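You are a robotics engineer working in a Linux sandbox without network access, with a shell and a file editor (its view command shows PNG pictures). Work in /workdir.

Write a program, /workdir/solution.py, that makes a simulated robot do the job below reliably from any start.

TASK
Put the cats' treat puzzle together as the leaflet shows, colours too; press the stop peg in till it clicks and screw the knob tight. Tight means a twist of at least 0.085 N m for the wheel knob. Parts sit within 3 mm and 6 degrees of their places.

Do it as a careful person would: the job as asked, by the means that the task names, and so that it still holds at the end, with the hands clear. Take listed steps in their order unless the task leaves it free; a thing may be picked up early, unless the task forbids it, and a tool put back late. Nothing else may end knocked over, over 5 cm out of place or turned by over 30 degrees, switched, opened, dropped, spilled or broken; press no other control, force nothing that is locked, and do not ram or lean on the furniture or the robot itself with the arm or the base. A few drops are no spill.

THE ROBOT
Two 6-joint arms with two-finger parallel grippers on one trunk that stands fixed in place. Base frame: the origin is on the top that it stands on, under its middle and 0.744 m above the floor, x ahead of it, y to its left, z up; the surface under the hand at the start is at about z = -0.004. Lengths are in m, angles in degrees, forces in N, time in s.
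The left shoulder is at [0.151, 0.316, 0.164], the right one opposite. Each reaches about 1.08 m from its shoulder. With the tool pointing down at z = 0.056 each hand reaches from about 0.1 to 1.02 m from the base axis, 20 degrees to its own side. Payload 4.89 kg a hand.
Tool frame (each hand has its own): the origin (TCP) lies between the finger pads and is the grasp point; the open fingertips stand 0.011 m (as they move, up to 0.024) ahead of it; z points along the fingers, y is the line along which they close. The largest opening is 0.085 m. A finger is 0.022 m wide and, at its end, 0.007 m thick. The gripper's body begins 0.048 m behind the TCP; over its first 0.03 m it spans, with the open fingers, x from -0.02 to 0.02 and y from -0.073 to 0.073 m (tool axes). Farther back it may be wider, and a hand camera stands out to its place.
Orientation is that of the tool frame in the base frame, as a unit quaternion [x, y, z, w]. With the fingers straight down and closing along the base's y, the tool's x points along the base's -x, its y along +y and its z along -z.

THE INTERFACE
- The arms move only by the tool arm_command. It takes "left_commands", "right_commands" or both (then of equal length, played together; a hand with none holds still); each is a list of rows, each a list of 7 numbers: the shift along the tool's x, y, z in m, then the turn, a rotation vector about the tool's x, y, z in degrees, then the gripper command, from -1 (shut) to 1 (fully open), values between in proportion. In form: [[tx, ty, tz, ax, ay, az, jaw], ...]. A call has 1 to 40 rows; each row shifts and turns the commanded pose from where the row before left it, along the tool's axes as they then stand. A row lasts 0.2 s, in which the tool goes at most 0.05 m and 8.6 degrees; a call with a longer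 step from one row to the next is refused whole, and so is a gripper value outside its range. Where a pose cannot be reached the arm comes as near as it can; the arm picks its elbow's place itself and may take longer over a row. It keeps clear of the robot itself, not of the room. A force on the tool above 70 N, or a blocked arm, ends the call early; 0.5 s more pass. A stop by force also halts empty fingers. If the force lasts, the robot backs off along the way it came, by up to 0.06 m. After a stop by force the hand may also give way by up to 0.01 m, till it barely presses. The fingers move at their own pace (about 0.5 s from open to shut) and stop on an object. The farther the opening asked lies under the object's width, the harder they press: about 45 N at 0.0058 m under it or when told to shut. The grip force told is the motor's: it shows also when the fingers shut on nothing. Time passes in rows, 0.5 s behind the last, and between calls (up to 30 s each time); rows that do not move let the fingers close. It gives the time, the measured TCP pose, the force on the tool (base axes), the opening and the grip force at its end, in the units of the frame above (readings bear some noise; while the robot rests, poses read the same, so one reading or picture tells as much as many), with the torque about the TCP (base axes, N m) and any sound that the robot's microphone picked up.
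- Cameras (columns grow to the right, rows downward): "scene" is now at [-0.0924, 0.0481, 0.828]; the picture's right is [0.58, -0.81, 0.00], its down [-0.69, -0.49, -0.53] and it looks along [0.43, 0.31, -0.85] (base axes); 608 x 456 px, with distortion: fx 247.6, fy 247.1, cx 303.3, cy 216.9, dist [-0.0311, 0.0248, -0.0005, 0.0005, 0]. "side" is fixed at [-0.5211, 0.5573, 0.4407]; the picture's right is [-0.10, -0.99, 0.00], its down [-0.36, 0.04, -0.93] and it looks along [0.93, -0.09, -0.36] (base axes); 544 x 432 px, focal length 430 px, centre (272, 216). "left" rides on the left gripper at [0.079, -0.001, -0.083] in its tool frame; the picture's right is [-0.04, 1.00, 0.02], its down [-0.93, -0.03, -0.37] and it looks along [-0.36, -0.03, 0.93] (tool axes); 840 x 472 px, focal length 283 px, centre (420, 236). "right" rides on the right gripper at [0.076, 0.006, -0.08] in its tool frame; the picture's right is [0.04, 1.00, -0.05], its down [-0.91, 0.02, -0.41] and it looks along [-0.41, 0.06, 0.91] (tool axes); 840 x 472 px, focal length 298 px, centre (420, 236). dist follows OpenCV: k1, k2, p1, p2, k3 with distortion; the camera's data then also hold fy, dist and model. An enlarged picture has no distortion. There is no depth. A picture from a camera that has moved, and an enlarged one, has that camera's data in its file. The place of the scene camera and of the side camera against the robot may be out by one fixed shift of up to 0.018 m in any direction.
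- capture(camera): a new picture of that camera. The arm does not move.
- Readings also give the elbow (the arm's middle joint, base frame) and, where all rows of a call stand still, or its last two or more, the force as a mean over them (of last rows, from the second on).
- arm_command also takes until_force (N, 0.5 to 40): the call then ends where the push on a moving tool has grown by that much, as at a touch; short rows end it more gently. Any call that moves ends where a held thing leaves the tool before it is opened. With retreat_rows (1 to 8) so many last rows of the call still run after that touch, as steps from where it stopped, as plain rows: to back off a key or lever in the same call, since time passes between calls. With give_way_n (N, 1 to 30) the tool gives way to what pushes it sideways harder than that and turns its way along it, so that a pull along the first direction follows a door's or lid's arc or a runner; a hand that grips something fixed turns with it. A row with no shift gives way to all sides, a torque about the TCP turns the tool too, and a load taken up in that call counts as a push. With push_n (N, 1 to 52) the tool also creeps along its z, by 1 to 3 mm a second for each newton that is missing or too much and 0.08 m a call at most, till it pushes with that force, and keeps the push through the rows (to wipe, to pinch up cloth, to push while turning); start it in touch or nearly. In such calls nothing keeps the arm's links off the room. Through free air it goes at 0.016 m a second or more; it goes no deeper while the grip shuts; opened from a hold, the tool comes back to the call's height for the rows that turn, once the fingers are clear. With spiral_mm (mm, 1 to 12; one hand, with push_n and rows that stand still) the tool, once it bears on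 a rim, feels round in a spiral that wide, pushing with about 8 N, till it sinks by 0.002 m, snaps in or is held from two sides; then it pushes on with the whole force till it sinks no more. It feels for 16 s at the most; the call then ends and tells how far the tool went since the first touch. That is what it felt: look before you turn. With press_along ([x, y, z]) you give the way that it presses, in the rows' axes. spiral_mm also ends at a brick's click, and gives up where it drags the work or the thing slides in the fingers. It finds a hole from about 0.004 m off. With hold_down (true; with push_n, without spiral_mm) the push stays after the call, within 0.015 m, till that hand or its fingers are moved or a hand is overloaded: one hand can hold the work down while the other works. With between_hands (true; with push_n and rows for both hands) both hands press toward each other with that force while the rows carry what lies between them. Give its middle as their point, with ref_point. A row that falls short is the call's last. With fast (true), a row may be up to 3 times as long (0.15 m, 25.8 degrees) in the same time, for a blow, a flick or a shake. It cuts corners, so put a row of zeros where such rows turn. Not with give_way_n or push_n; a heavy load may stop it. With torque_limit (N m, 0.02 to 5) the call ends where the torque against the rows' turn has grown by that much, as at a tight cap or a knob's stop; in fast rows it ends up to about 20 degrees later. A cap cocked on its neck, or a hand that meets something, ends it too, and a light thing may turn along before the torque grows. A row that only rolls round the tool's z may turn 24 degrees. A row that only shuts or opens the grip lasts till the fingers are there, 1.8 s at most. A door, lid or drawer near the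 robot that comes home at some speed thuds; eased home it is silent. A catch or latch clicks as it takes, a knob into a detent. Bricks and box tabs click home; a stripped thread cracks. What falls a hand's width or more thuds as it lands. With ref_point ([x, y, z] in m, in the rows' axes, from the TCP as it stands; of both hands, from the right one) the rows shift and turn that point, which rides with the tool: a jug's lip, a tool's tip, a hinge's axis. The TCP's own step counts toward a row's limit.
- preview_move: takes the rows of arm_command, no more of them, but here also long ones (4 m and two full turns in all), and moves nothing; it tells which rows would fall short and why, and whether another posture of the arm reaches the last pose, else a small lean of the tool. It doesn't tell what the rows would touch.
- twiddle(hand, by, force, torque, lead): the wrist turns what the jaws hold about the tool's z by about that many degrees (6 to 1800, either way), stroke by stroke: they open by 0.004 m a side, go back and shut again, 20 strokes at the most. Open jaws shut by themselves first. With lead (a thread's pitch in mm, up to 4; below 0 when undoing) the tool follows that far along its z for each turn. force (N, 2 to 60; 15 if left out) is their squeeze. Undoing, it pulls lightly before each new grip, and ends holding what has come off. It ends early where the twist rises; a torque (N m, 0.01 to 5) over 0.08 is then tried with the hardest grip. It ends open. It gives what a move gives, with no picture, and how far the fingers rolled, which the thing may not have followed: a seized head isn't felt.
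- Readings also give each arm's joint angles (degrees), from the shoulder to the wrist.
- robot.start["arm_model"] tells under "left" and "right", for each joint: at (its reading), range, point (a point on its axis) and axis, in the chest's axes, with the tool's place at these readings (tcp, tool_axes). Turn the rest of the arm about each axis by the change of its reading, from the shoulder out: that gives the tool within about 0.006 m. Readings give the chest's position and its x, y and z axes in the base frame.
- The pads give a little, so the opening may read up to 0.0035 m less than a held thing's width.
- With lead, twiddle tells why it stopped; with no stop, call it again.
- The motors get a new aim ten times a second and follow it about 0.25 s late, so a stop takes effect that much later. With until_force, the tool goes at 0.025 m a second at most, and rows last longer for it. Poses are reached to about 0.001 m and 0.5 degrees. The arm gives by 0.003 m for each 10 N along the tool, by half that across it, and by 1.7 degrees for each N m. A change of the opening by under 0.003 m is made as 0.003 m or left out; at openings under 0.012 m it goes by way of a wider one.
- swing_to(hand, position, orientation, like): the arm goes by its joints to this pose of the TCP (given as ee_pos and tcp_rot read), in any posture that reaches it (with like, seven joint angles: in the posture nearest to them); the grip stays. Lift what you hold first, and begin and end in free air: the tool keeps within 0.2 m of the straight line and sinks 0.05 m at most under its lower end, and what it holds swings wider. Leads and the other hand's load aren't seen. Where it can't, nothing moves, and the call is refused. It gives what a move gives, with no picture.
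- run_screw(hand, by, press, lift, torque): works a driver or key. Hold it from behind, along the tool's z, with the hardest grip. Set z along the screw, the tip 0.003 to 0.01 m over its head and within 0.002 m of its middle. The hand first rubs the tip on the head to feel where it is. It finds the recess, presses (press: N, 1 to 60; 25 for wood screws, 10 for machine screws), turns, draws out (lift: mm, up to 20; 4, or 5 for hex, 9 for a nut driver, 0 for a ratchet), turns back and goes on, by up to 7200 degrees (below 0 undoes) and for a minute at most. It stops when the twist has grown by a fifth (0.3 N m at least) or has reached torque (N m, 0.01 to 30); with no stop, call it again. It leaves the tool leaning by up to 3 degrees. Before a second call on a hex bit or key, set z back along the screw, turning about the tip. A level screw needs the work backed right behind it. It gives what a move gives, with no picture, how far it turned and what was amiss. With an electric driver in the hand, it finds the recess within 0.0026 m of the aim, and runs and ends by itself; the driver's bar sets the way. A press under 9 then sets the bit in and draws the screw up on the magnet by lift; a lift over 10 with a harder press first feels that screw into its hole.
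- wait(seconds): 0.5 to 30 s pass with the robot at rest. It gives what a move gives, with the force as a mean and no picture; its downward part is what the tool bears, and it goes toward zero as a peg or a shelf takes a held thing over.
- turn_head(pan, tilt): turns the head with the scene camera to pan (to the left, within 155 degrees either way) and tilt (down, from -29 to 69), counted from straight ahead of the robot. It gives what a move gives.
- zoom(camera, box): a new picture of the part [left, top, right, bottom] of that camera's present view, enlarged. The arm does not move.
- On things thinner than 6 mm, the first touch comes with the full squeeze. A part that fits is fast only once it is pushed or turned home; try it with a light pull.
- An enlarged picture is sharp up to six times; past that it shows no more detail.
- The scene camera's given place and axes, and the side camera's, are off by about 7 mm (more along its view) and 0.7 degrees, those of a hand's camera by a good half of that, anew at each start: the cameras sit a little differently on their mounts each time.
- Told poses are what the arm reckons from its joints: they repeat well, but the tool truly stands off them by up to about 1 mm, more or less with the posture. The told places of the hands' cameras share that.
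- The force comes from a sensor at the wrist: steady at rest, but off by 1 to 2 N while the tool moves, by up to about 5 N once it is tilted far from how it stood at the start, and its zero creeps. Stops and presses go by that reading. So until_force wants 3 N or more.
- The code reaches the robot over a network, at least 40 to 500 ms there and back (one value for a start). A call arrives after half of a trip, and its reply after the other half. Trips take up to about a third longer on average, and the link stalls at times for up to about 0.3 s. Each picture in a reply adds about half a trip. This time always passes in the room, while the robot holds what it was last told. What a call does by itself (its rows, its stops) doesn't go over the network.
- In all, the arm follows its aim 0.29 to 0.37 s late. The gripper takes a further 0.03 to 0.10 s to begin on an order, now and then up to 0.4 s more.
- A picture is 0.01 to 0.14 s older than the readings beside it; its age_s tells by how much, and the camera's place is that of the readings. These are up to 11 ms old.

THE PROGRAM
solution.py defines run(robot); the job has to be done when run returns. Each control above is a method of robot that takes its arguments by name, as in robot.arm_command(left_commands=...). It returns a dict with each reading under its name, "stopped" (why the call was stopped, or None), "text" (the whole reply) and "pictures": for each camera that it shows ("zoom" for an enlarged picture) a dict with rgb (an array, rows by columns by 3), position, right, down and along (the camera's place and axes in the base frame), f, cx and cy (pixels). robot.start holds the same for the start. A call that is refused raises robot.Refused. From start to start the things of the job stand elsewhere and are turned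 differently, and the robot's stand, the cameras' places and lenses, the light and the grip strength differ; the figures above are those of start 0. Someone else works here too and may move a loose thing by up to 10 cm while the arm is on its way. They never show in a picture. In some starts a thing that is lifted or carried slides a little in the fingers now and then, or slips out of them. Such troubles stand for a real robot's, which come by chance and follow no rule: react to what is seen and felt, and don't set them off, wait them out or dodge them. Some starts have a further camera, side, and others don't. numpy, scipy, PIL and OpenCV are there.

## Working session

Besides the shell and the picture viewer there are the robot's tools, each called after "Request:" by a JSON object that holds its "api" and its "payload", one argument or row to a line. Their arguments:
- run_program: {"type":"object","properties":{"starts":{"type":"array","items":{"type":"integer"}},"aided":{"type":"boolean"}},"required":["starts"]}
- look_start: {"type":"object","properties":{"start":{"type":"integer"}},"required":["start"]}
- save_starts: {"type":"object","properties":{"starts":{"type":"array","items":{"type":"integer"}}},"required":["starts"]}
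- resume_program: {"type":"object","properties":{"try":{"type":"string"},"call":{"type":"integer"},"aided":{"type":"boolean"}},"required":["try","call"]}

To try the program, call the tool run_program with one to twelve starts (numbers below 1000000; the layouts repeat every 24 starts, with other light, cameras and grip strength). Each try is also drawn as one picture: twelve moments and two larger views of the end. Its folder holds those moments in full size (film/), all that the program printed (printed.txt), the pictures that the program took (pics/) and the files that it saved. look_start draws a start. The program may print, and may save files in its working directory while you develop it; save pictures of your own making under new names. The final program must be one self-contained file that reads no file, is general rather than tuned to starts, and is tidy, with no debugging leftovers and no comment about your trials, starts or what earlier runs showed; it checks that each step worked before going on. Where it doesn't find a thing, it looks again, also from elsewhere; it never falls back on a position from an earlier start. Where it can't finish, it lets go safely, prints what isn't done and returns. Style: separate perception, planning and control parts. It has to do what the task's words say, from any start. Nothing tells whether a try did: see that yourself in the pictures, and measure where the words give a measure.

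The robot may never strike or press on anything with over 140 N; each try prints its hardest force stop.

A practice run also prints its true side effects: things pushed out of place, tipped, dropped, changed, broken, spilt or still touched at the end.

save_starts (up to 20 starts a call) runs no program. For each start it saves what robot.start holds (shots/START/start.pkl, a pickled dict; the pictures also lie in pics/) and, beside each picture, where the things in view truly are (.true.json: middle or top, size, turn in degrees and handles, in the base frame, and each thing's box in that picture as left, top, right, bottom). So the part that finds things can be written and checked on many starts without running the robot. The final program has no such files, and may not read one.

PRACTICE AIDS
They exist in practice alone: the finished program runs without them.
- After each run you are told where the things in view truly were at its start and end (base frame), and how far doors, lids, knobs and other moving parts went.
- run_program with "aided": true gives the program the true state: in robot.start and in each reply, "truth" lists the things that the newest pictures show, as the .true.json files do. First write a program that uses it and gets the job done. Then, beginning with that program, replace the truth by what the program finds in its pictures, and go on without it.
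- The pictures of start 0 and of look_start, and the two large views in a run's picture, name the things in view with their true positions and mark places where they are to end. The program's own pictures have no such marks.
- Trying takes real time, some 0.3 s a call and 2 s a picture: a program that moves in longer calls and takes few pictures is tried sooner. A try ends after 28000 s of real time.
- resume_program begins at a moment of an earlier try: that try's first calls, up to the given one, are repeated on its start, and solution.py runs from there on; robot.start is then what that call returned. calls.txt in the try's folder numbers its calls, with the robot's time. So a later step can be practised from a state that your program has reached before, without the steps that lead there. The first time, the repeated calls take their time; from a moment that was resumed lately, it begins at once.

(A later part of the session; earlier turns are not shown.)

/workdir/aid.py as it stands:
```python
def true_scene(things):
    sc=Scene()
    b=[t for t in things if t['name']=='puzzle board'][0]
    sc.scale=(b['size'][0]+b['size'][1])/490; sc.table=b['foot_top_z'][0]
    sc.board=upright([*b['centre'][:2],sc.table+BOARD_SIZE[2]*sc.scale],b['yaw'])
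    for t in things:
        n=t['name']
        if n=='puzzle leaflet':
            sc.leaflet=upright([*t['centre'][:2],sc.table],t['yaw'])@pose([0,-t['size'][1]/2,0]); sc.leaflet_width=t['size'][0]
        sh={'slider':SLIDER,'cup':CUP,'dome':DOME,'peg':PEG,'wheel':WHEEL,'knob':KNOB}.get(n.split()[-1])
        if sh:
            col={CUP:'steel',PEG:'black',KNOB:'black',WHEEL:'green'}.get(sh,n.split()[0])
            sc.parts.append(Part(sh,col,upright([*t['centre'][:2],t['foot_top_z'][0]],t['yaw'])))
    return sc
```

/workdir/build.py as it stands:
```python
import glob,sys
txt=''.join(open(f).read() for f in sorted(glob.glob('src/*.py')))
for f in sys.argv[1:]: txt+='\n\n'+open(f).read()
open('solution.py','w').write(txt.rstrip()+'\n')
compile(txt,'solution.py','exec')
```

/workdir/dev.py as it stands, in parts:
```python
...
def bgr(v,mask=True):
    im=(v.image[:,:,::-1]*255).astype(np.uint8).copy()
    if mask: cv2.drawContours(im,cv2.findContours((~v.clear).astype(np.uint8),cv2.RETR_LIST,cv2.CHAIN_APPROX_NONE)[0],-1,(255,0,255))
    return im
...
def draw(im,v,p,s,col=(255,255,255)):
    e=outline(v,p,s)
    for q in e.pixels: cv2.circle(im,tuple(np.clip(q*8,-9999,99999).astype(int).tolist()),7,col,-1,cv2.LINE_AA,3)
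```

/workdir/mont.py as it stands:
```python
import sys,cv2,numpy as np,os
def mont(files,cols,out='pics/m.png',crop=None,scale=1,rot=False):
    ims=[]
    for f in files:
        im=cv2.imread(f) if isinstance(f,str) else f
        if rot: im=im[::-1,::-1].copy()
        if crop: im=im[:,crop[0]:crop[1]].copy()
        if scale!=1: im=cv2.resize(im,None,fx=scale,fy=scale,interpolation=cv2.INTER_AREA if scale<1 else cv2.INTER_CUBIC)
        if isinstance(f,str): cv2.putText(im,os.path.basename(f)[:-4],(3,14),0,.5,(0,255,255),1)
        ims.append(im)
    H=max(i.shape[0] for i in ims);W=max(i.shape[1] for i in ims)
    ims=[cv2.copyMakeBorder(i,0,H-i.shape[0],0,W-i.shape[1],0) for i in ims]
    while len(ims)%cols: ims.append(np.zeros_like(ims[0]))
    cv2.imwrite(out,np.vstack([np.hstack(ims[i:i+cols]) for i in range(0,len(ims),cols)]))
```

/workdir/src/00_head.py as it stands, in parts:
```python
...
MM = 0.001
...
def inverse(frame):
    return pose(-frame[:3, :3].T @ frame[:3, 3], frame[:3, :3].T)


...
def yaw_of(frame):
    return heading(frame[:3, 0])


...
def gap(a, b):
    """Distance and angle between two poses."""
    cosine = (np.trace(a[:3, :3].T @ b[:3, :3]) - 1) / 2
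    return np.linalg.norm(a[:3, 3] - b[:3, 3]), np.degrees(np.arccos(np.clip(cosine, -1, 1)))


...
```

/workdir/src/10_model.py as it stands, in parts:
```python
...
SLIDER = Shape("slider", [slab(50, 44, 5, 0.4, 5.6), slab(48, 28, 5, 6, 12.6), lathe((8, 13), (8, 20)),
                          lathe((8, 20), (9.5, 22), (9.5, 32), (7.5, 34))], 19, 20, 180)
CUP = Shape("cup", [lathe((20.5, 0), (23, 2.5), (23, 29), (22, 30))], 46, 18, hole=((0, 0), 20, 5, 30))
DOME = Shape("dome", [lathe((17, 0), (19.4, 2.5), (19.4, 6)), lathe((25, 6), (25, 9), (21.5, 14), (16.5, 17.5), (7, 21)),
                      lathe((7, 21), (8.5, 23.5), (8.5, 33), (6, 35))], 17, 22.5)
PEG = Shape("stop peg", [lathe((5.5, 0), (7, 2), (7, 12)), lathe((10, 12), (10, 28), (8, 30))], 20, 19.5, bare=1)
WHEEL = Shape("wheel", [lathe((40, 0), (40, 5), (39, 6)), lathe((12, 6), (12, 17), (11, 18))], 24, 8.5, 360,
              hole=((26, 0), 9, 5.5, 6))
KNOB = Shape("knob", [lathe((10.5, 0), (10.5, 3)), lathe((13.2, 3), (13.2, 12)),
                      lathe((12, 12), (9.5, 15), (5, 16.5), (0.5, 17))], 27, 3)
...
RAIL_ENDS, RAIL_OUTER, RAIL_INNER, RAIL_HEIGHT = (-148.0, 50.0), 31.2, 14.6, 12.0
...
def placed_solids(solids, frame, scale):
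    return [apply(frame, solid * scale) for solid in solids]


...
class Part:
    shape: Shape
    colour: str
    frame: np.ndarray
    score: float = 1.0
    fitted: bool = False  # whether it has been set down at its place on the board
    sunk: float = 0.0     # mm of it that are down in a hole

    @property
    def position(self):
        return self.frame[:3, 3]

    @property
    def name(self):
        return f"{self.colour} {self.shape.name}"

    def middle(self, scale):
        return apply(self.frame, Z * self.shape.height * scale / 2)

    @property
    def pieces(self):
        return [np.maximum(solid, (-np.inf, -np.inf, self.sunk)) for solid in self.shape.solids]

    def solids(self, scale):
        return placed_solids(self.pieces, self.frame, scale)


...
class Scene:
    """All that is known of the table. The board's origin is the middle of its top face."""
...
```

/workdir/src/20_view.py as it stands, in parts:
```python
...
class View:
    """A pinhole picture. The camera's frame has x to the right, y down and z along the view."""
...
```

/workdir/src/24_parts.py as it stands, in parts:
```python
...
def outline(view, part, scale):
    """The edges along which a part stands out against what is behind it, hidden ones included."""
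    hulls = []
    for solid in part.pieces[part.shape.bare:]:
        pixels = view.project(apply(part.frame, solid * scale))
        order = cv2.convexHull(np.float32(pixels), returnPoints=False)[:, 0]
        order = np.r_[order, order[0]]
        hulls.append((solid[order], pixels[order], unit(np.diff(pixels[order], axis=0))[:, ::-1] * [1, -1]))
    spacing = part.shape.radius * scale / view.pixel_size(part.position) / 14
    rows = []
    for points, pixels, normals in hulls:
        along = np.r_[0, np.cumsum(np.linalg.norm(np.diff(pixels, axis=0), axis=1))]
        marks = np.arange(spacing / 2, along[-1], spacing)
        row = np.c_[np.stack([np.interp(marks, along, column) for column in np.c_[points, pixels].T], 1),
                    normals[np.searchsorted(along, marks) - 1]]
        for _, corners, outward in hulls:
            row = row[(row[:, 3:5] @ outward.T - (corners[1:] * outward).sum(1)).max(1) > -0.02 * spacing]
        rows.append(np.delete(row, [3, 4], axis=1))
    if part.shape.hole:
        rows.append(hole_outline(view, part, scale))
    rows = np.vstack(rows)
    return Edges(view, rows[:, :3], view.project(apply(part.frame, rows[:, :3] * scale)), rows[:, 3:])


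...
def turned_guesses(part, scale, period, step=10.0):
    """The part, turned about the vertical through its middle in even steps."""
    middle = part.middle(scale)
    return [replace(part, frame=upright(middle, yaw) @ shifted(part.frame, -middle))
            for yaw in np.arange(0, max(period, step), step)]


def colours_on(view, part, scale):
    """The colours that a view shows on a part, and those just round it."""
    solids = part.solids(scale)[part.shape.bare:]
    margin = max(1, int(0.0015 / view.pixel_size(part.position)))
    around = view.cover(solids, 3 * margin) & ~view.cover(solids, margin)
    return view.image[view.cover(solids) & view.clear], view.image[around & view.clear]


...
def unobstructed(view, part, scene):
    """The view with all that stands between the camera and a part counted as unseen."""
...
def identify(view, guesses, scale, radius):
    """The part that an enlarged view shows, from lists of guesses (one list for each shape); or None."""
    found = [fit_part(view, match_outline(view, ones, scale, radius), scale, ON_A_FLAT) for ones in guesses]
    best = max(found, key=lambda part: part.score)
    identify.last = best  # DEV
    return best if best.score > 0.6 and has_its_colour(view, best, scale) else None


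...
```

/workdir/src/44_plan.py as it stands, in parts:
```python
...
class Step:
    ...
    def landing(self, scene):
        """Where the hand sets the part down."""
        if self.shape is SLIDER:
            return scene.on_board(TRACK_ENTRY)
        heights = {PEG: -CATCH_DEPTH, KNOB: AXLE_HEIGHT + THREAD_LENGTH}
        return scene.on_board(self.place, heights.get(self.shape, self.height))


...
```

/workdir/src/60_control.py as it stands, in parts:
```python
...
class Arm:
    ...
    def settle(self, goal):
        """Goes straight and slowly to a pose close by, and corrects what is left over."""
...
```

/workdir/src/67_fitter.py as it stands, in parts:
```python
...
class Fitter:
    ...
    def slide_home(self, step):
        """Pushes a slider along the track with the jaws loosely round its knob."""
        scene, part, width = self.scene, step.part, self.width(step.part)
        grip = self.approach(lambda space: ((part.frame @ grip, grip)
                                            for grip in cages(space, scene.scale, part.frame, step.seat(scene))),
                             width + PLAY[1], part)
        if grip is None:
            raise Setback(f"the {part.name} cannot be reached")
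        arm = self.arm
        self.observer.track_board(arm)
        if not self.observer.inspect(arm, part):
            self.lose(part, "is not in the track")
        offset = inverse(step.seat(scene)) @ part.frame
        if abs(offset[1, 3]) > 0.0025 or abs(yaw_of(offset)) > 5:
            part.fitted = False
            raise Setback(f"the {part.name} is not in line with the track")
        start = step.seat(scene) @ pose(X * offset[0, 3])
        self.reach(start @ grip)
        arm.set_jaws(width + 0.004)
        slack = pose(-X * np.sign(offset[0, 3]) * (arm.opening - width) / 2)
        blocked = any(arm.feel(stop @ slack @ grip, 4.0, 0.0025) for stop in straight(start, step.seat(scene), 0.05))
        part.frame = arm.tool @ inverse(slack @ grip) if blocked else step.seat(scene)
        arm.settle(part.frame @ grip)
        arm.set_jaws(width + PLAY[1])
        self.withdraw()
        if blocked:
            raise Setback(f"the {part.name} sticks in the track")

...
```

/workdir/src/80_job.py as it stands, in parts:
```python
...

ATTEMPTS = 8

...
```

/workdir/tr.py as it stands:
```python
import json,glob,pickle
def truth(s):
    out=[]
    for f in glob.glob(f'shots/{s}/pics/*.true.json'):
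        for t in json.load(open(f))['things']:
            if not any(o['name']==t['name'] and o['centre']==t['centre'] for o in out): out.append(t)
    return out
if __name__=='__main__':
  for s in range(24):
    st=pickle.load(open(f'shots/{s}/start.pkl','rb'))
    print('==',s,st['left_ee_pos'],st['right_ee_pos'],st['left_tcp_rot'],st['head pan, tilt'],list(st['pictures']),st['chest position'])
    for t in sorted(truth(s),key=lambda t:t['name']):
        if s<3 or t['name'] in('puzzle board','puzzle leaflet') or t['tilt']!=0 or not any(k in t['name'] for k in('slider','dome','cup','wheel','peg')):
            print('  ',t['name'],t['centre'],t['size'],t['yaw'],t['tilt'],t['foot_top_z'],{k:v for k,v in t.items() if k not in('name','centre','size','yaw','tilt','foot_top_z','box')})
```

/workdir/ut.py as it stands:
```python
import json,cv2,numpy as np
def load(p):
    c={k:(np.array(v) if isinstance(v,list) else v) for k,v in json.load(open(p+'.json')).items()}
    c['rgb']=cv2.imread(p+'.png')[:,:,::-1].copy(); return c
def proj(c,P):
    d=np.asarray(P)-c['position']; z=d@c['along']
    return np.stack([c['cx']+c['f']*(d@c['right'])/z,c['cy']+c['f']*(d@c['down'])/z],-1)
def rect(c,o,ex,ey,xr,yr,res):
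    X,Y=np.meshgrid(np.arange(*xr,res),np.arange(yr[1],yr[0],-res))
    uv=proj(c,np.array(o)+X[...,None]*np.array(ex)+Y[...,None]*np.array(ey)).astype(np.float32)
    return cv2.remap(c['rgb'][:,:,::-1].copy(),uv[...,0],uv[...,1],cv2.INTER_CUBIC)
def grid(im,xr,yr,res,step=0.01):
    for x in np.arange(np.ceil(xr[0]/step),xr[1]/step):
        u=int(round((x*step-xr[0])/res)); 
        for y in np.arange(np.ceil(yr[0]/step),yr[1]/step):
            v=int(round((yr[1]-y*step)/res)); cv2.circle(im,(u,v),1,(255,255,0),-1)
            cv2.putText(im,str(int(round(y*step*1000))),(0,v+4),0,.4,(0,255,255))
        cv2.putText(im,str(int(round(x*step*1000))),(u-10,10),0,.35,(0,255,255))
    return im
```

```bash
cd /workdir; head -75 runs/014_start0/log.txt | cut -c1-220; for s in 1 2; do echo; grep -n -m1 -B32 -A12 SETBACK runs/014_start$s/log.txt | cut -c1-220; done; ls runs/014_start0/pics | head -20
```

```text
[2|0s|cpu0] > get_bearings 
[38|52s|cpu10]    calibrate left True scale 1.0480 err [-0.02 -0.82] 0.3 z -0.4
[44|65s|cpu14]    read_leaflet  (['blue', 'yellow', 'red'], ['red', 'blue', 'yellow'])
[44|65s|cpu14] > search 
[57|69s|cpu18]    scan left [0.47 0.59 0.28] missing ['steel cup', 'black stop peg', 'black knob']
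[62|76s|cpu18]    scan left [0.28 0.29 0.28] missing ['black knob']
[65|80s|cpu18]    scan left [0.73 0.52 0.25] missing ['black knob']
[69|86s|cpu18]    scan left [0.05 0.16 0.28] missing []
[69|86s|cpu18] > complete blue slider
[69|86s|cpu18] > search 
[69|86s|cpu18] > take blue slider
[71|89s|cpu19]    approach blue slider left tilt 0
[72|89s|cpu19]    inspect left blue slider True err [ 0.25 -0.66 -0.52] yaw -0.4 tilt 0/0.0 sc 0.98
[76|94s|cpu19]    inspect left blue slider True err [ 0.49 -0.42 -0.76] yaw -0.2 tilt 0/0.0 sc 0.98
[79|98s|cpu19] > insert blue slider
[82|101s|cpu19]       in hand: expected err [ 0.69  0.52 -0.06] yaw 0.5 tilt 0/0.2 sc 0.97 | fit err [ 0.08  0.32 -0.73] yaw 0.2 tilt 0/0.2 sc 1.00 True
[82|101s|cpu19]    check_hold  True err [ 0.08  0.32 -0.73] yaw 0.2 tilt 0/0.2 sc 0.97 open -0.4
[83|101s|cpu19]    track_board left moved 0.7 err [-0.26 -0.11] 0.4 z -0.4
[86|106s|cpu19]    lower  short -0.8
[88|109s|cpu19] > slide_home blue slider
[90|112s|cpu19]    approach blue slider left tilt 0
[91|112s|cpu19]    track_board left moved 0.7 err [ 0.09 -0.69] 0.4 z -0.4
[92|112s|cpu19]    inspect left blue slider True err [ 0.13 -0.7  -0.72] yaw -0.1 tilt 0/0.0 sc 1.00
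[105|142s|cpu19]    track_board left moved 0.2 err [ 0.02 -0.85] 0.4 z -0.4
[106|142s|cpu19]    inspect left blue slider True err [-0.92  0.85 -0.3 ] yaw 0.6 tilt 0/0.0 sc 0.60
[106|142s|cpu19]    check_seat blue slider off [-0.39 -1.62  0.04] 2.2
[106|142s|cpu19] > complete yellow slider
[106|142s|cpu19] > search 
[106|142s|cpu19] > take yellow slider
[107|142s|cpu19]       preview_move {} None F None open None ["left hand would fall short: row 22 (row 22: the arm would meet the robot's body; short by 0.007 m and 0.0 degr"]
[108|142s|cpu19]       preview_move {} None F None open None ["left hand would fall short: row 25 (row 25: the arm would meet the robot's body; short by 0.006 m and 0.0 degr"]
[110|146s|cpu19]    approach yellow slider left tilt 30
[111|146s|cpu19]    inspect left yellow slider True err [-0.58 -0.66 -0.49] yaw -0.2 tilt 0/0.0 sc 0.98
[115|150s|cpu19]    inspect left yellow slider True err [-0.31 -0.46 -0.51] yaw -0.1 tilt 0/0.0 sc 1.00
[118|154s|cpu19] > insert yellow slider
[121|158s|cpu20]       in hand: expected err [ 0.52 -0.53 -0.26] yaw 0.3 tilt 0/0.5 sc 0.92 | fit err [ 0.42 -0.79 -0.68] yaw 0.2 tilt 0/0.5 sc 0.95 True
[121|158s|cpu20]    check_hold  True err [ 0.42 -0.79 -0.68] yaw 0.2 tilt 0/0.5 sc 0.92 open -0.4
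[122|158s|cpu20]    track_board left moved 0.1 err [ 0.09 -0.89] 0.3 z -0.4
[124|162s|cpu20]    lower  short -0.4
[126|165s|cpu20] > slide_home yellow slider
[128|168s|cpu20]    approach yellow slider left tilt 0
[129|168s|cpu20]    track_board left moved 0.4 err [-0.   -0.51] 0.4 z -0.4
[130|168s|cpu20]    inspect left yellow slider True err [ 0.58 -0.51 -0.42] yaw -0.2 tilt 0/0.0 sc 1.00
[140|190s|cpu20]    track_board left moved 0.1 err [-0.09 -0.59] 0.4 z -0.4
[141|190s|cpu20]    inspect left yellow slider False err [-1.9   0.89 -0.3 ] yaw 0.1 tilt 0/0.0 sc 0.55
[141|190s|cpu20] !! SETBACK the yellow slider is not at its place
[141|190s|cpu20] > search 
[144|192s|cpu20]    scan left [0.31 0.46 0.28] missing ['yellow slider']
[147|196s|cpu20]    scan left [0.5  0.44 0.28] missing ['yellow slider']
[150|200s|cpu21]    scan left [0.47 0.59 0.28] missing ['yellow slider']
[153|203s|cpu21]    scan left [0.28 0.29 0.28] missing ['yellow slider']
[156|208s|cpu21]    scan left [0.47 0.59 0.28] missing ['yellow slider']
[159|216s|cpu21]    scan left [0.22 0.22 0.28] missing ['yellow slider']
[162|222s|cpu21]    scan left [0.65 0.74 0.25] missing ['yellow slider']
[165|226s|cpu22]    scan left [0.39 0.72 0.28] missing ['yellow slider']
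[165|226s|cpu22] !! SETBACK no yellow slider is to be seen
[165|226s|cpu22] > search 
[168|232s|cpu22]    scan left [0.31 0.46 0.28] missing ['yellow slider']
[171|236s|cpu22]    scan left [0.5  0.44 0.28] missing ['yellow slider']
[174|240s|cpu22]    scan left [0.47 0.59 0.28] missing ['yellow slider']
[177|243s|cpu22]    scan left [0.28 0.29 0.28] missing ['yellow slider']
[180|248s|cpu22]    scan left [0.47 0.59 0.28] missing ['yellow slider']
[183|256s|cpu23]    scan left [0.22 0.22 0.28] missing ['yellow slider']
[186|262s|cpu23]    scan left [0.65 0.74 0.25] missing ['yellow slider']
[189|266s|cpu23]    scan left [0.39 0.72 0.28] missing ['yellow slider']
[189|266s|cpu23] !! SETBACK no yellow slider is to be seen
[189|266s|cpu23] > search 
[192|272s|cpu23]    scan left [0.32 0.46 0.28] missing ['yellow slider']
[195|276s|cpu23]    scan left [0.5  0.44 0.28] missing ['yellow slider']
[198|280s|cpu24]    scan left [0.47 0.59 0.28] missing ['yellow slider']
[201|283s|cpu24]    scan left [0.28 0.29 0.28] missing ['yellow slider']
[204|288s|cpu24]    scan left [0.47 0.59 0.28] missing ['yellow slider']
[207|296s|cpu24]    scan left [0.22 0.22 0.28] missing ['yellow slider']
[210|302s|cpu24]    scan left [0.65 0.74 0.25] missing ['yellow slider']
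[213|306s|cpu25]    scan left [0.39 0.72 0.28] missing ['yellow slider']

1-[2|0s|cpu0] > get_bearings 
2-[38|54s|cpu10]    calibrate left True scale 1.0512 err [ 0.16 -0.39] 0.4 z -0.2
3-[44|66s|cpu14]    read_leaflet  (['yellow', 'blue', 'red'], ['red', 'yellow', 'blue'])
4-[44|66s|cpu14] > search 
5-[55|73s|cpu17]    scan left [0.48 0.29 0.28] missing ['red slider', 'blue dome', 'steel cup']
6-[60|83s|cpu18]    scan left [0.47 0.59 0.28] missing ['red slider', 'steel cup']
7-[65|88s|cpu18]    scan left [0.14 0.18 0.28] missing []
8-[65|88s|cpu18] > complete yellow slider
9-[65|88s|cpu18] > search 
10-[65|88s|cpu18] > take yellow slider
11-[67|94s|cpu18]    approach yellow slider left tilt 0
12-[68|94s|cpu18]    inspect left yellow slider True err [ 0.45  0.4  -0.38] yaw 0.2 tilt 0/0.0 sc 1.00
13-[72|99s|cpu19]    inspect left yellow slider True err [ 0.49  0.51 -0.25] yaw 0.2 tilt 0/0.0 sc 1.00
14-[76|103s|cpu19] > insert yellow slider
15-[79|107s|cpu19]       in hand: expected err [ 0.29 -0.33  0.55] yaw 0.5 tilt 0/0.2 sc 0.98 | fit err [ 0.06 -0.04  0.02] yaw 0.6 tilt 0/0.1 sc 1.00 True
16-[79|107s|cpu19]    check_hold  True err [ 0.06 -0.04  0.02] yaw 0.6 tilt 0/0.1 sc 0.98 open 0.0
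17-[80|107s|cpu19]    track_board left moved 0.5 err [0.4  0.07] 0.5 z -0.2
18-[84|112s|cpu19]    lower  short -0.2
19-[86|115s|cpu19] > slide_home yellow slider
20-[88|119s|cpu19]    approach yellow slider left tilt 0
21-[89|119s|cpu19]    track_board left moved 0.2 err [ 0.38 -0.14] 0.5 z -0.2
22-[90|119s|cpu19]    inspect left yellow slider True err [ 0.17  0.21 -0.17] yaw -0.1 tilt 0/0.0 sc 0.95
23-[103|149s|cpu19]    track_board left moved 0.6 err [ 0.58 -0.69] 0.5 z -0.2
24-[104|149s|cpu19]    inspect left yellow slider True err [-3.27  2.26  0.01] yaw 0.4 tilt 0/0.0 sc 0.62
25:[104|149s|cpu19] !! SETBACK the yellow slider sits off its place
26-[104|149s|cpu19] > slide_home yellow slider
27-[106|150s|cpu19]    approach yellow slider left tilt 0
28-[107|150s|cpu19]    track_board left moved 0.3 err [ 0.29 -0.72] 0.5 z -0.2
29-[108|150s|cpu19]    inspect left yellow slider False err [-7.42  5.46  0.06] yaw 0.3 tilt 0/0.0 sc 0.54
30-[108|150s|cpu19] !! SETBACK the yellow slider is not in the track
31-[108|150s|cpu19] > search 
32-[111|158s|cpu19]    scan left [0.5  0.44 0.28] missing ['yellow slider']
33-[115|168s|cpu20]    scan left [0.47 0.59 0.28] missing ['yellow slider']
34-[118|176s|cpu20]    scan left [0.5  0.44 0.28] missing ['yellow slider']
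35-[121|181s|cpu20]    scan left [0.47 0.59 0.28] missing ['yellow slider']
36-[124|184s|cpu20]    scan left [0.28 0.29 0.28] missing ['yellow slider']
37-[127|189s|cpu20]    scan left [0.73 0.52 0.25] missing ['yellow slider']

1-[2|0s|cpu0] > get_bearings 
2-[38|61s|cpu10]    calibrate left True scale 1.0518 err [0.35 0.77] -0.2 z -0.5
3-[44|74s|cpu15]    read_leaflet  (['blue', 'yellow', 'red'], ['red', 'blue', 'yellow'])
4-[44|74s|cpu15] > search 
5-[56|83s|cpu18]    scan left [0.5  0.44 0.28] missing ['red dome', 'yellow slider', 'black knob']
6-[62|96s|cpu18]    scan left [0.22 0.22 0.28] missing ['red dome']
7-[66|104s|cpu19]    scan left [0.65 0.74 0.25] missing []
8-[66|104s|cpu19] > complete blue slider
9-[66|104s|cpu19] > search 
10-[66|104s|cpu19] > take blue slider
11-[69|116s|cpu19]    approach blue slider left tilt 15
12-[70|116s|cpu19]    inspect left blue slider True err [0.29 0.28 0.05] yaw -0.4 tilt 0/0.0 sc 0.89
13-[75|122s|cpu19]    inspect left blue slider True err [-0.57 -0.17 -0.23] yaw 0.0 tilt 0/0.0 sc 0.98
14-[80|129s|cpu19] > insert blue slider
15-[84|141s|cpu19]       in hand: expected err [ 0.08 -0.16 -0.93] yaw -0.0 tilt 0/0.3 sc 0.90 | fit err [ 0.16 -0.02 -1.19] yaw -0.1 tilt 0/0.4 sc 1.00 True
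16-[84|141s|cpu19]    check_hold  True err [ 0.16 -0.02 -1.19] yaw -0.1 tilt 0/0.4 sc 0.90 open -0.5
17-[85|141s|cpu19]    track_board left moved 0.2 err [0.52 0.86] -0.3 z -0.5
18-[87|146s|cpu19]    lower  short -0.7
19-[89|149s|cpu19] > slide_home blue slider
20-[91|153s|cpu19]    approach blue slider left tilt 0
21-[92|153s|cpu19]    track_board left moved 0.2 err [0.57 0.69] -0.2 z -0.5
22-[93|153s|cpu19]    inspect left blue slider True err [ 0.56 -0.15 -0.53] yaw 0.3 tilt 0/0.0 sc 1.00
23-[104|183s|cpu19]    track_board left moved 0.3 err [0.34 0.9 ] -0.2 z -0.5
24-[105|183s|cpu19]    inspect left blue slider False err [ 0.57  0.56 -0.21] yaw 1.4 tilt 0/0.0 sc 0.58
25:[105|183s|cpu19] !! SETBACK the blue slider is not at its place
26-[105|183s|cpu19] > search 
27-[108|186s|cpu20]    scan left [0.47 0.59 0.28] missing ['blue slider']
28-[111|195s|cpu20]    scan left [0.47 0.59 0.28] missing ['blue slider']
29-[114|202s|cpu20]    scan left [0.31 0.37 0.28] missing ['blue slider']
30-[117|208s|cpu20]    scan left [0.73 0.52 0.25] missing ['blue slider']
31-[120|216s|cpu20]    scan left [0.39 0.72 0.28] missing ['blue slider']
32-[123|221s|cpu21]    scan left [0.22 0.22 0.28] missing ['blue slider']
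33-[126|228s|cpu21]    scan left [0.73 0.52 0.25] missing ['blue slider']
34-[130|239s|cpu21]    scan left [0.41 0.15 0.28] missing ['blue slider']
35-[130|239s|cpu21] !! SETBACK no blue slider is to be seen
36-[130|239s|cpu21] > search 
37-[133|245s|cpu21]    scan left [0.47 0.59 0.28] missing ['blue slider']
000_left.json
000_left.png
000_right.json
000_right.png
000_scene.json
000_scene.png
000_side.json
000_side.png
001_left.json
001_left.png
002_right.json
002_right.png
012_left.json
012_left.png
016_left.json
016_left.png
019_left.json
019_left.png
023_left.json
023_left.png
```

```bash
cd /workdir && cat > rv.py <<'E'
from dev import *
_SH={s.name:s for s in (SLIDER,CUP,DOME,PEG,WHEEL,KNOB)}
_cache={}
def looks(d):
    d=d if d.startswith('runs') else 'runs/'+d
    if d not in _cache:
        L=pickle.load(open(d+'/looks.pkl','rb'))
        files=sorted([f for f in glob.glob(d+'/pics/*.png') if not os.path.basename(f).startswith('000_')],key=lambda f:int(os.path.basename(f).split('_')[0]))[2:]
        for l,f in zip(L,files): l['file']=f
        if len(L)!=len(files): print('mismatch',len(L),len(files))
        _cache[d]=L
    return _cache[d]
def load(l):
    im=np.float32(cv2.imread(l['file'])[:,:,::-1])/255
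    v=View(l['told'],l['mount'],l['focal'],l['centre'],l['size'],im,np.unpackbits(l['clear'])[:l['size'][0]*l['size'][1]].reshape(l['size'][::-1])>0)
    s=dict(l['scene']);s['parts']=[Part(_SH[p[0]],*p[1:]) for p in s['parts']]
    return v,Scene(**s)
def look(d,n):
    l=[l for l in looks(d) if l['n']==n][0]
    return (*load(l),l)
def show(ims,cols=2,scale=1):
    if os.path.exists('pics/m.png'): os.remove('pics/m.png')
    mont(ims,cols,scale=scale)
E
python3 - <<'E'
from rv import *
ims=[]
for d,n,name in (('014_start0',106,'blue slider'),('014_start0',141,'yellow slider'),('014_start1',104,'yellow slider'),('014_start2',105,'blue slider')):
    v,sc,l=look(d,n);p=[p for p in sc.parts if p.name==name][0]
    v=unobstructed(v,p,sc);im=bgr(v);draw(im,v,p,sc.scale);ims.append(im)
show(ims)
E
```

```text
(no output)
```

View /workdir/pics/m.png

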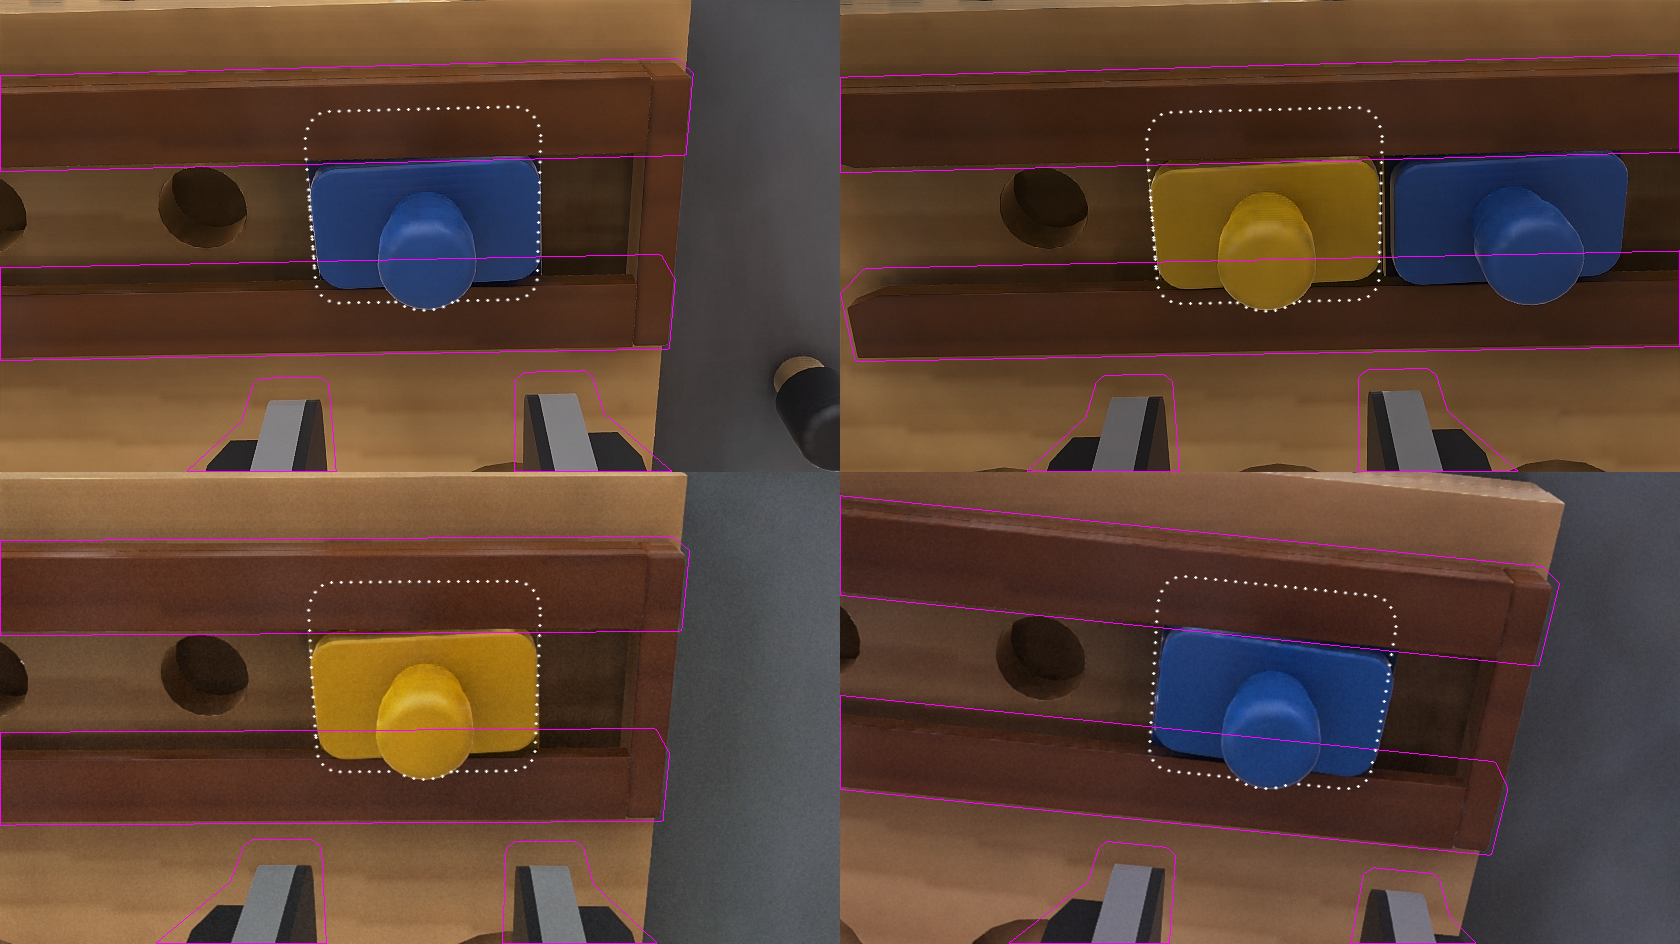

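```bash
cd /workdir && cat > ed.py <<'E'
def sub(f,a,b,n=1):
    import glob
    f=f if '.' in f else glob.glob(f'src/{f}*')[0]
    t=open(f).read(); assert t.count(a)>=1,(f,a); open(f,'w').write(t.replace(a,b,n))
E
python3 - <<'E'
from ed import sub
sub('10','''    @property
    def pieces(self):
        return [np.maximum(solid, (-np.inf, -np.inf, self.sunk)) for solid in self.shape.solids]

    def solids(self, scale):
        return placed_solids(self.pieces, self.frame, scale)
''','''    def pieces(self, coloured=False):
        """Its convex pieces, or only those that have its colour, as far as they are not down in a hole."""
        return [np.maximum(solid, (-np.inf, -np.inf, self.sunk))
                for solid in self.shape.solids[self.shape.bare * coloured:] if solid[:, 2].max() > self.sunk]

    def solids(self, scale, coloured=False):
        return placed_solids(self.pieces(coloured), self.frame, scale)
''')
sub('24','part.pieces[part.shape.bare:]','part.pieces(coloured=True)')
sub('24','part.solids(scale)[part.shape.bare:]','part.solids(scale, coloured=True)')
sub('67','''        arm.settle(part.frame @ grip)
''','''        part.sunk = RAIL_HEIGHT if gap(part.frame, step.landing(scene))[0] > 0.04 else 0.0
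        arm.settle(part.frame @ grip)
''')
sub('80','ATTEMPTS = 8','ATTEMPTS = 3')
E
python3 build.py x_log.py; python3 - <<'E'
from rv import *
for d,n,name in (('014_start0',106,'blue slider'),('014_start0',141,'yellow slider'),('014_start1',104,'yellow slider'),('014_start2',105,'blue slider')):
    v,sc,l=look(d,n);p=[p for p in sc.parts if p.name==name][0];p.sunk=12
    v=unobstructed(v,p,sc);f=identify(v,[turned_guesses(p,sc.scale,180)],sc.scale,.008)
    print(f.score,(inverse(p.frame)@f.frame)[:3,3]/MM,yaw_of(inverse(p.frame)@f.frame))
E
```

```text
0.7647058823529411 [-0.53  -1.033  0.124] -0.07889130652332502
0.9264705882352942 [-0.213  0.283 -0.092] 2.0109634674608214
0.9411764705882353 [-0.321  0.564 -0.015] 2.4951551290416516
0.835820895522388 [-0.901  0.096  0.054] -3.4395365827251636
```

Request:
{"api": "run_program", "payload": {
  "starts": [0,1,2,3],
  "aided": true
}}

```text
start 0: the program ran to its end; ended at 261 s after 195 calls; force stops 0; side effects: none; picture: runs/015_start0/film.png
truly, at the start (base frame, m): puzzle board middle [0.391, 0.407, 0.024], turned -124.0 degrees; blue slider middle [0.18, 0.08, 0.014], turned -177.0 degrees; treat cup middle [0.265, 0.048, 0.011], turned -135.0 degrees; blue dome middle [0.41, 0.684, 0.014], turned -142.0 degrees; yellow slider middle [0.087, 0.276, 0.014], turned -127.0 degrees; treat cup middle [0.668, 0.463, 0.011], turned -104.0 degrees; yellow dome middle [0.698, 0.601, 0.014], turned -134.0 degrees; red slider middle [0.208, 0.256, 0.014], turned -126.0 degrees; treat cup middle [0.452, 0.752, 0.011], turned -126.0 degrees; red dome middle [0.69, 0.766, 0.014], turned -118.0 degrees; treat wheel middle [0.306, 0.181, 0.005], turned -123.0 degrees; stop peg middle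 [0.516, 0.569, 0.011], turned -106.0 degrees; wheel knob middle [0.044, 0.181, 0.005], turned 173.0 degrees; puzzle leaflet middle [0.56, 0.138, 0.123], turned -141.0 degrees
truly, at the end (base frame, m): puzzle board middle [0.391, 0.407, 0.024], turned -124.0 degrees; blue slider middle [0.402, 0.519, 0.041], turned -121.0 degrees; treat cup middle [0.265, 0.048, 0.011], turned -135.0 degrees; blue dome middle [0.41, 0.684, 0.014], turned -142.0 degrees; yellow slider middle [0.372, 0.475, 0.041], turned -123.0 degrees; treat cup middle [0.668, 0.463, 0.011], turned -104.0 degrees; yellow dome middle [0.698, 0.601, 0.014], turned -134.0 degrees; red slider middle [0.344, 0.43, 0.041], turned -124.0 degrees; treat cup middle [0.452, 0.752, 0.011], turned -126.0 degrees; red dome middle [0.69, 0.766, 0.014], turned -118.0 degrees; treat wheel middle [0.306, 0.181, 0.005], turned -123.0 degrees; stop peg middle [0.516, 0.569, 0.011], turned -106.0 degrees; wheel knob middle [0.044, 0.181, 0.005], turned 173.0 degrees; puzzle leaflet middle [0.56, 0.138, 0.123], turned -141.0 degrees
black stop peg: the black stop peg has moved
black stop peg: the black stop peg has moved
black stop peg: the black stop peg has moved
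Stopped: the black stop peg could not be fitted.
Not done: black stop peg, steel cup, steel cup, steel cup, red dome, blue dome, yellow dome, green wheel, black knob.

start 1: the program ran to its end; ended at 249 s after 178 calls; force stops 0; side effects: none; picture: runs/015_start1/film.png
truly, at the start (base frame, m): puzzle board middle [0.458, 0.379, 0.023], turned -132.0 degrees; yellow slider middle [0.589, 0.58, 0.013], turned 30.0 degrees; treat cup middle [0.682, 0.596, 0.011], turned -87.0 degrees; yellow dome middle [0.696, 0.691, 0.013], turned -131.0 degrees; blue slider middle [0.482, 0.618, 0.013], turned -58.0 degrees; treat cup middle [0.111, 0.202, 0.011], turned -177.0 degrees; blue dome middle [0.213, 0.225, 0.013], turned -150.0 degrees; red slider middle [0.094, 0.287, 0.013], turned -169.0 degrees; treat cup middle [0.542, 0.714, 0.011], turned -94.0 degrees; red dome middle [0.722, 0.502, 0.013], turned -108.0 degrees; treat wheel middle [0.295, 0.158, 0.004], turned -149.0 degrees; stop peg middle [0.184, 0.136, 0.011], turned -119.0 degrees; wheel knob middle [0.114, 0.062, 0.004], turned -132.0 degrees; puzzle leaflet middle [0.702, 0.188, 0.127], turned -126.0 degrees
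truly, at the end (base frame, m): puzzle board middle [0.458, 0.379, 0.023], turned -132.0 degrees; yellow slider middle [0.485, 0.487, 0.04], turned 50.0 degrees; treat cup middle [0.682, 0.596, 0.011], turned -87.0 degrees; yellow dome middle [0.696, 0.691, 0.013], turned -131.0 degrees; blue slider middle [0.45, 0.448, 0.04], turned -131.0 degrees; treat cup middle [0.111, 0.202, 0.011], turned -177.0 degrees; blue dome middle [0.213, 0.225, 0.013], turned -150.0 degrees; red slider middle [0.414, 0.409, 0.04], turned -132.0 degrees; treat cup middle [0.542, 0.714, 0.011], turned -94.0 degrees; red dome middle [0.722, 0.502, 0.013], turned -108.0 degrees; treat wheel middle [0.295, 0.158, 0.004], turned -149.0 degrees; stop peg middle [0.184, 0.136, 0.011], turned -119.0 degrees; wheel knob middle [0.114, 0.062, 0.004], turned -132.0 degrees
black stop peg: the black stop peg has moved
black stop peg: the black stop peg has moved
black stop peg: the black stop peg has moved
Stopped: the black stop peg could not be fitted.
Not done: black stop peg, steel cup, steel cup, steel cup, red dome, yellow dome, blue dome, green wheel, black knob.

start 2: the program ran to its end; ended at 342 s after 208 calls; force stops 0; side effects: none; picture: runs/015_start2/film.png
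truly, at the start (base frame, m): puzzle board middle [0.42, 0.414, 0.022], turned -129.0 degrees; blue slider middle [0.212, 0.456, 0.011], turned -179.0 degrees; treat cup middle [0.644, 0.579, 0.009], turned -177.0 degrees; blue dome middle [0.626, 0.515, 0.012], turned -111.0 degrees; yellow slider middle [0.045, 0.182, 0.011], turned 172.0 degrees; treat cup middle [0.457, 0.713, 0.009], turned -108.0 degrees; yellow dome middle [0.383, 0.645, 0.012], turned -118.0 degrees; red slider middle [0.161, 0.351, 0.011], turned -158.0 degrees; treat cup middle [0.536, 0.634, 0.009], turned -132.0 degrees; red dome middle [0.722, 0.641, 0.012], turned -113.0 degrees; treat wheel middle [0.287, 0.166, 0.003], turned -81.0 degrees; stop peg middle [0.204, 0.067, 0.009], turned -147.0 degrees; wheel knob middle [0.02, 0.109, 0.003], turned -159.0 degrees; puzzle leaflet middle [0.72, 0.299, 0.118], turned -123.0 degrees
truly, at the end (base frame, m): puzzle board middle [0.42, 0.414, 0.022], turned -129.0 degrees; blue slider middle [0.442, 0.525, 0.039], turned -132.0 degrees; treat cup middle [0.644, 0.579, 0.009], turned -177.0 degrees; blue dome middle [0.626, 0.515, 0.012], turned -111.0 degrees; yellow slider middle [0.409, 0.484, 0.039], turned -132.0 degrees; treat cup middle [0.457, 0.713, 0.009], turned -108.0 degrees; yellow dome middle [0.383, 0.645, 0.012], turned -118.0 degrees; red slider middle [0.376, 0.442, 0.039], turned -129.0 degrees; treat cup middle [0.536, 0.634, 0.009], turned -132.0 degrees; red dome middle [0.722, 0.641, 0.012], turned -113.0 degrees; treat wheel middle [0.287, 0.166, 0.003], turned -81.0 degrees; stop peg middle [0.204, 0.067, 0.009], turned -147.0 degrees; wheel knob middle [0.02, 0.109, 0.003], turned -159.0 degrees
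red slider: the left hand does not get to its place
red slider: the red slider is not where it was
black stop peg: the black stop peg has moved
black stop peg: the black stop peg has moved
black stop peg: the black stop peg has moved
Stopped: the black stop peg could not be fitted.
Not done: black stop peg, steel cup, steel cup, steel cup, red dome, blue dome, yellow dome, green wheel, black knob.

start 3: the program ran to its end; ended at 301 s after 198 calls; force stops 0; side effects: none; picture: runs/015_start3/film.png
truly, at the start (base frame, m): puzzle board middle [0.359, 0.333, 0.025], turned -127.0 degrees; blue slider middle [0.36, 0.662, 0.015], turned 146.0 degrees; treat cup middle [0.585, 0.653, 0.013], turned -159.0 degrees; blue dome middle [0.194, 0.123, 0.015], turned -120.0 degrees; yellow slider middle [0.026, 0.194, 0.015], turned -148.0 degrees; treat cup middle [0.567, 0.465, 0.013], turned -127.0 degrees; yellow dome middle [0.308, 0.571, 0.015], turned -145.0 degrees; red slider middle [0.167, 0.211, 0.015], turned -32.0 degrees; treat cup middle [0.517, 0.671, 0.013], turned -125.0 degrees; red dome middle [0.427, 0.609, 0.015], turned -137.0 degrees; treat wheel middle [0.277, 0.119, 0.007], turned -138.0 degrees; stop peg middle [0.111, 0.16, 0.013], turned -165.0 degrees; wheel knob middle [0.066, 0.068, 0.006], turned -87.0 degrees; puzzle leaflet middle [0.571, 0.122, 0.132], turned -139.0 degrees
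truly, at the end (base frame, m): puzzle board middle [0.417, 0.311, 0.025], turned -128.0 degrees; blue slider middle [0.437, 0.421, 0.042], turned 52.0 degrees; treat cup middle [0.585, 0.653, 0.013], turned -159.0 degrees; blue dome middle [0.194, 0.123, 0.015], turned -120.0 degrees; yellow slider middle [0.405, 0.38, 0.042], turned -130.0 degrees; treat cup middle [0.567, 0.465, 0.013], turned -127.0 degrees; yellow dome middle [0.308, 0.571, 0.015], turned -145.0 degrees; red slider middle [0.371, 0.338, 0.042], turned 52.0 degrees; treat cup middle [0.517, 0.671, 0.013], turned -125.0 degrees; red dome middle [0.427, 0.609, 0.015], turned -137.0 degrees; treat wheel middle [0.277, 0.119, 0.007], turned -138.0 degrees; stop peg middle [0.111, 0.16, 0.013], turned -165.0 degrees; wheel knob middle [0.066, 0.068, 0.006], turned -87.0 degrees; puzzle leaflet middle [0.571, 0.122, 0.132], turned -139.0 degrees
black stop peg: the black stop peg has moved
black stop peg: the black stop peg has moved
black stop peg: the black stop peg has moved
Stopped: the black stop peg could not be fitted.
Not done: black stop peg, steel cup, steel cup, steel cup, red dome, blue dome, yellow dome, green wheel, black knob.
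```

```bash
cd /workdir && grep -m2 -B10 -A10 SETBACK runs/015_start2/log.txt | cut -c1-220; echo; sed -n 1,45p runs/015_start3/log.txt | cut -c1-200
```

```text
[130|211s|cpu18]    track_board left moved 0.6 err [0.67 0.94] -0.1 z -0.5
[131|211s|cpu18]    inspect left yellow slider True err [ 0.92  0.77 -0.42] yaw 0.5 tilt 0/0.0 sc 1.00
[141|235s|cpu18]    track_board left moved 0.4 err [0.36 0.71] -0.2 z -0.5
[142|235s|cpu18]    inspect left yellow slider True err [ 0.54  0.16 -0.19] yaw 0.4 tilt 0/0.0 sc 0.87
[142|235s|cpu18]    check_seat yellow slider off [-0.72  0.33  0.  ] -2.4
[142|235s|cpu18] > complete red slider
[142|235s|cpu18] > search 
[142|235s|cpu18] > take red slider
[144|242s|cpu18]    approach red slider left tilt 30
[145|242s|cpu18]    inspect left red slider True err [0.   0.21 0.39] yaw -0.1 tilt 0/0.0 sc 1.00
[149|248s|cpu18] !! SETBACK the left hand does not get to its place
[150|250s|cpu18] > take red slider
[151|250s|cpu18]       preview_move {} None F None open None ["left hand would fall short: row 3 (row 3: the arm would meet the robot's body; short by 0.01 m and 0.0 degrees"]
[152|250s|cpu18]       preview_move {} None F None open None ["left hand would fall short: row 5 (row 5: the arm would meet the robot's body; short by 0.01 m and 0.0 degrees"]
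[154|253s|cpu18]    approach red slider left tilt 30
[155|253s|cpu18]    inspect left red slider False err [33.4  76.61  0.39] yaw 46.9 tilt 0/0.0 sc 0.00
[155|253s|cpu18] !! SETBACK the red slider is not where it was
[155|253s|cpu18] > search 
[160|264s|cpu19]    scan left [0.22 0.22 0.28] missing []
[160|264s|cpu19] > take red slider
[163|276s|cpu19]    approach red slider left tilt 15
[164|276s|cpu19]    inspect left red slider True err [-0.63  0.15  0.19] yaw -0.1 tilt 0/0.0 sc 1.00
[169|282s|cpu19]    inspect left red slider True err [-0.57  0.17  0.26] yaw -0.3 tilt 0/0.0 sc 1.00
[174|289s|cpu19] > insert red slider
[177|293s|cpu19]       in hand: expected err [-0.13  0.05  0.07] yaw -0.0 tilt 0/0.4 sc 0.97 | fit err [-0.31  0.   -0.11] yaw 0.4 tilt 0/0.3 sc 1.00 True
[177|293s|cpu19]    check_hold  True err [-0.31  0.   -0.11] yaw 0.4 tilt 0/0.3 sc 0.97 open -0.5
[178|293s|cpu19]    track_board left moved 0.4 err [0.76 0.84] -0.2 z -0.5

[2|0s|cpu0] > get_bearings 
[38|60s|cpu9]    calibrate left True scale 1.0431 err [-58.05  21.91] 1.6 z -0.2
[44|73s|cpu13]    read_leaflet  (['blue', 'yellow', 'red'], ['red', 'blue', 'yellow'])
[44|73s|cpu13] > search 
[56|77s|cpu16]    scan left [0.28 0.29 0.28] missing ['yellow slider', 'steel cup', 'black stop peg', 'black knob']
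[61|86s|cpu17]    scan left [0.47 0.59 0.28] missing ['yellow slider', 'black stop peg', 'black knob']
[66|93s|cpu17]    scan left [0.05 0.16 0.28] missing ['black stop peg', 'black knob']
[69|101s|cpu18]    scan left [0.73 0.52 0.25] missing ['black stop peg', 'black knob']
[74|108s|cpu18]    scan left [0.22 0.22 0.28] missing []
[74|108s|cpu18] > complete blue slider
[74|108s|cpu18] > search 
[74|108s|cpu18] > take blue slider
[77|120s|cpu18]    approach blue slider left tilt 0
[78|120s|cpu18]    inspect left blue slider True err [-0.02  0.17 -0.82] yaw 0.3 tilt 0/0.0 sc 0.96
[81|124s|cpu18]    inspect left blue slider True err [-0.1   0.52 -0.94] yaw 0.2 tilt 0/0.0 sc 0.95
[84|129s|cpu18] > insert blue slider
[87|134s|cpu18]       in hand: expected err [ 0.68  0.02 -1.34] yaw -0.3 tilt 0/0.4 sc 0.91 | fit err [ 0.63  0.4  -1.48] yaw -0.0 tilt 0/0.6 sc 0.98 True
[87|134s|cpu18]    check_hold  True err [ 0.63  0.4  -1.48] yaw -0.0 tilt 0/0.6 sc 0.91 open -0.2
[88|134s|cpu19]    track_board left moved 62.9 err [1.13 0.5 ] -0.3 z -0.2
[91|138s|cpu19]       in hand: expected err [ 1.29 -0.28 -1.18] yaw 0.7 tilt 0/0.2 sc 0.91 | fit err [ 1.41 -0.3  -1.26] yaw 0.7 tilt 0/0.2 sc 0.98 True
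[91|138s|cpu19]    check_hold  True err [ 1.41 -0.3  -1.26] yaw 0.7 tilt 0/0.2 sc 0.91 open -0.2
[92|138s|cpu19]    track_board left moved 0.7 err [0.5  0.84] 0.0 z -0.2
[96|144s|cpu19]    lower  short -0.8
[98|148s|cpu19] > slide_home blue slider
[100|150s|cpu19]    approach blue slider left tilt 0
[101|150s|cpu19]    track_board left moved 0.0 err [0.47 0.85] -0.0 z -0.2
[102|150s|cpu20]    inspect left blue slider True err [-0.02 -0.45 -0.76] yaw 0.2 tilt 0/0.0 sc 0.99
[113|180s|cpu20]    track_board left moved 0.8 err [0.56 0.05] -0.1 z -0.2
[114|180s|cpu20]    inspect left blue slider True err [-0.24  0.71 -0.02] yaw -0.0 tilt 0/0.0 sc 0.94
[114|180s|cpu20]    check_seat blue slider off [-0.41 -0.94  0.29] 0.0
[114|180s|cpu20] > complete yellow slider
[114|180s|cpu20] > search 
[114|180s|cpu20] > take yellow slider
[115|180s|cpu20]       preview_move {} None F None open None ["left hand would fall short: row 16 (row 16: the arm would meet the robot's body; short by 0.009 m and 0.0 degr"]
[116|180s|cpu20]       preview_move {} None F None open None ["left hand would fall short: row 18 (row 18: the arm would meet the robot's body; short by 0.009 m and 0.0 degr"]
[117|180s|cpu20]       preview_move {} None F None open None ["left hand would fall short: row 16 (row 16: the arm would meet the robot's body; short by 0.009 m and 0.0 degr"]
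[118|180s|cpu20]       preview_move {} None F None open None ["left hand would fall short: row 18 (row 18: the arm would meet the robot's body; short by 0.009 m and 0.0 degr"]
[119|180s|cpu20]       preview_move {} None F None open None ["left hand would fall short: row 16 (row 16: the arm would meet the robot's body; short by 0.009 m and 0.0 degr"]
[120|180s|cpu20]       preview_move {} None F None open None ["left hand would fall short: row 18 (row 18: the arm would meet the robot's body; short by 0.009 m and 0.0 degr"]
[122|187s|cpu20]    approach yellow slider left tilt 15
[123|187s|cpu20]    inspect left yellow slider True err [-0.31 -0.37 -0.17] yaw 0.5 tilt 0/0.0 sc 1.00
[126|191s|cpu20]    inspect left yellow slider True err [-0.22 -0.5  -0.32] yaw 0.5 tilt 0/0.0 sc 1.00
[129|196s|cpu20] > insert yellow slider
[132|200s|cpu20]       in hand: expected err [ 0.03  0.35 -0.5 ] yaw 0.3 tilt 0/0.3 sc 0.98 | fit err [ 0.12  0.38 -0.91] yaw 0.3 tilt 0/0.3 sc 0.87 True
[132|200s|cpu20]    check_hold  True err [ 0.12  0.38 -0.91] yaw 0.3 tilt 0/0.3 sc 0.98 open -0.2
```

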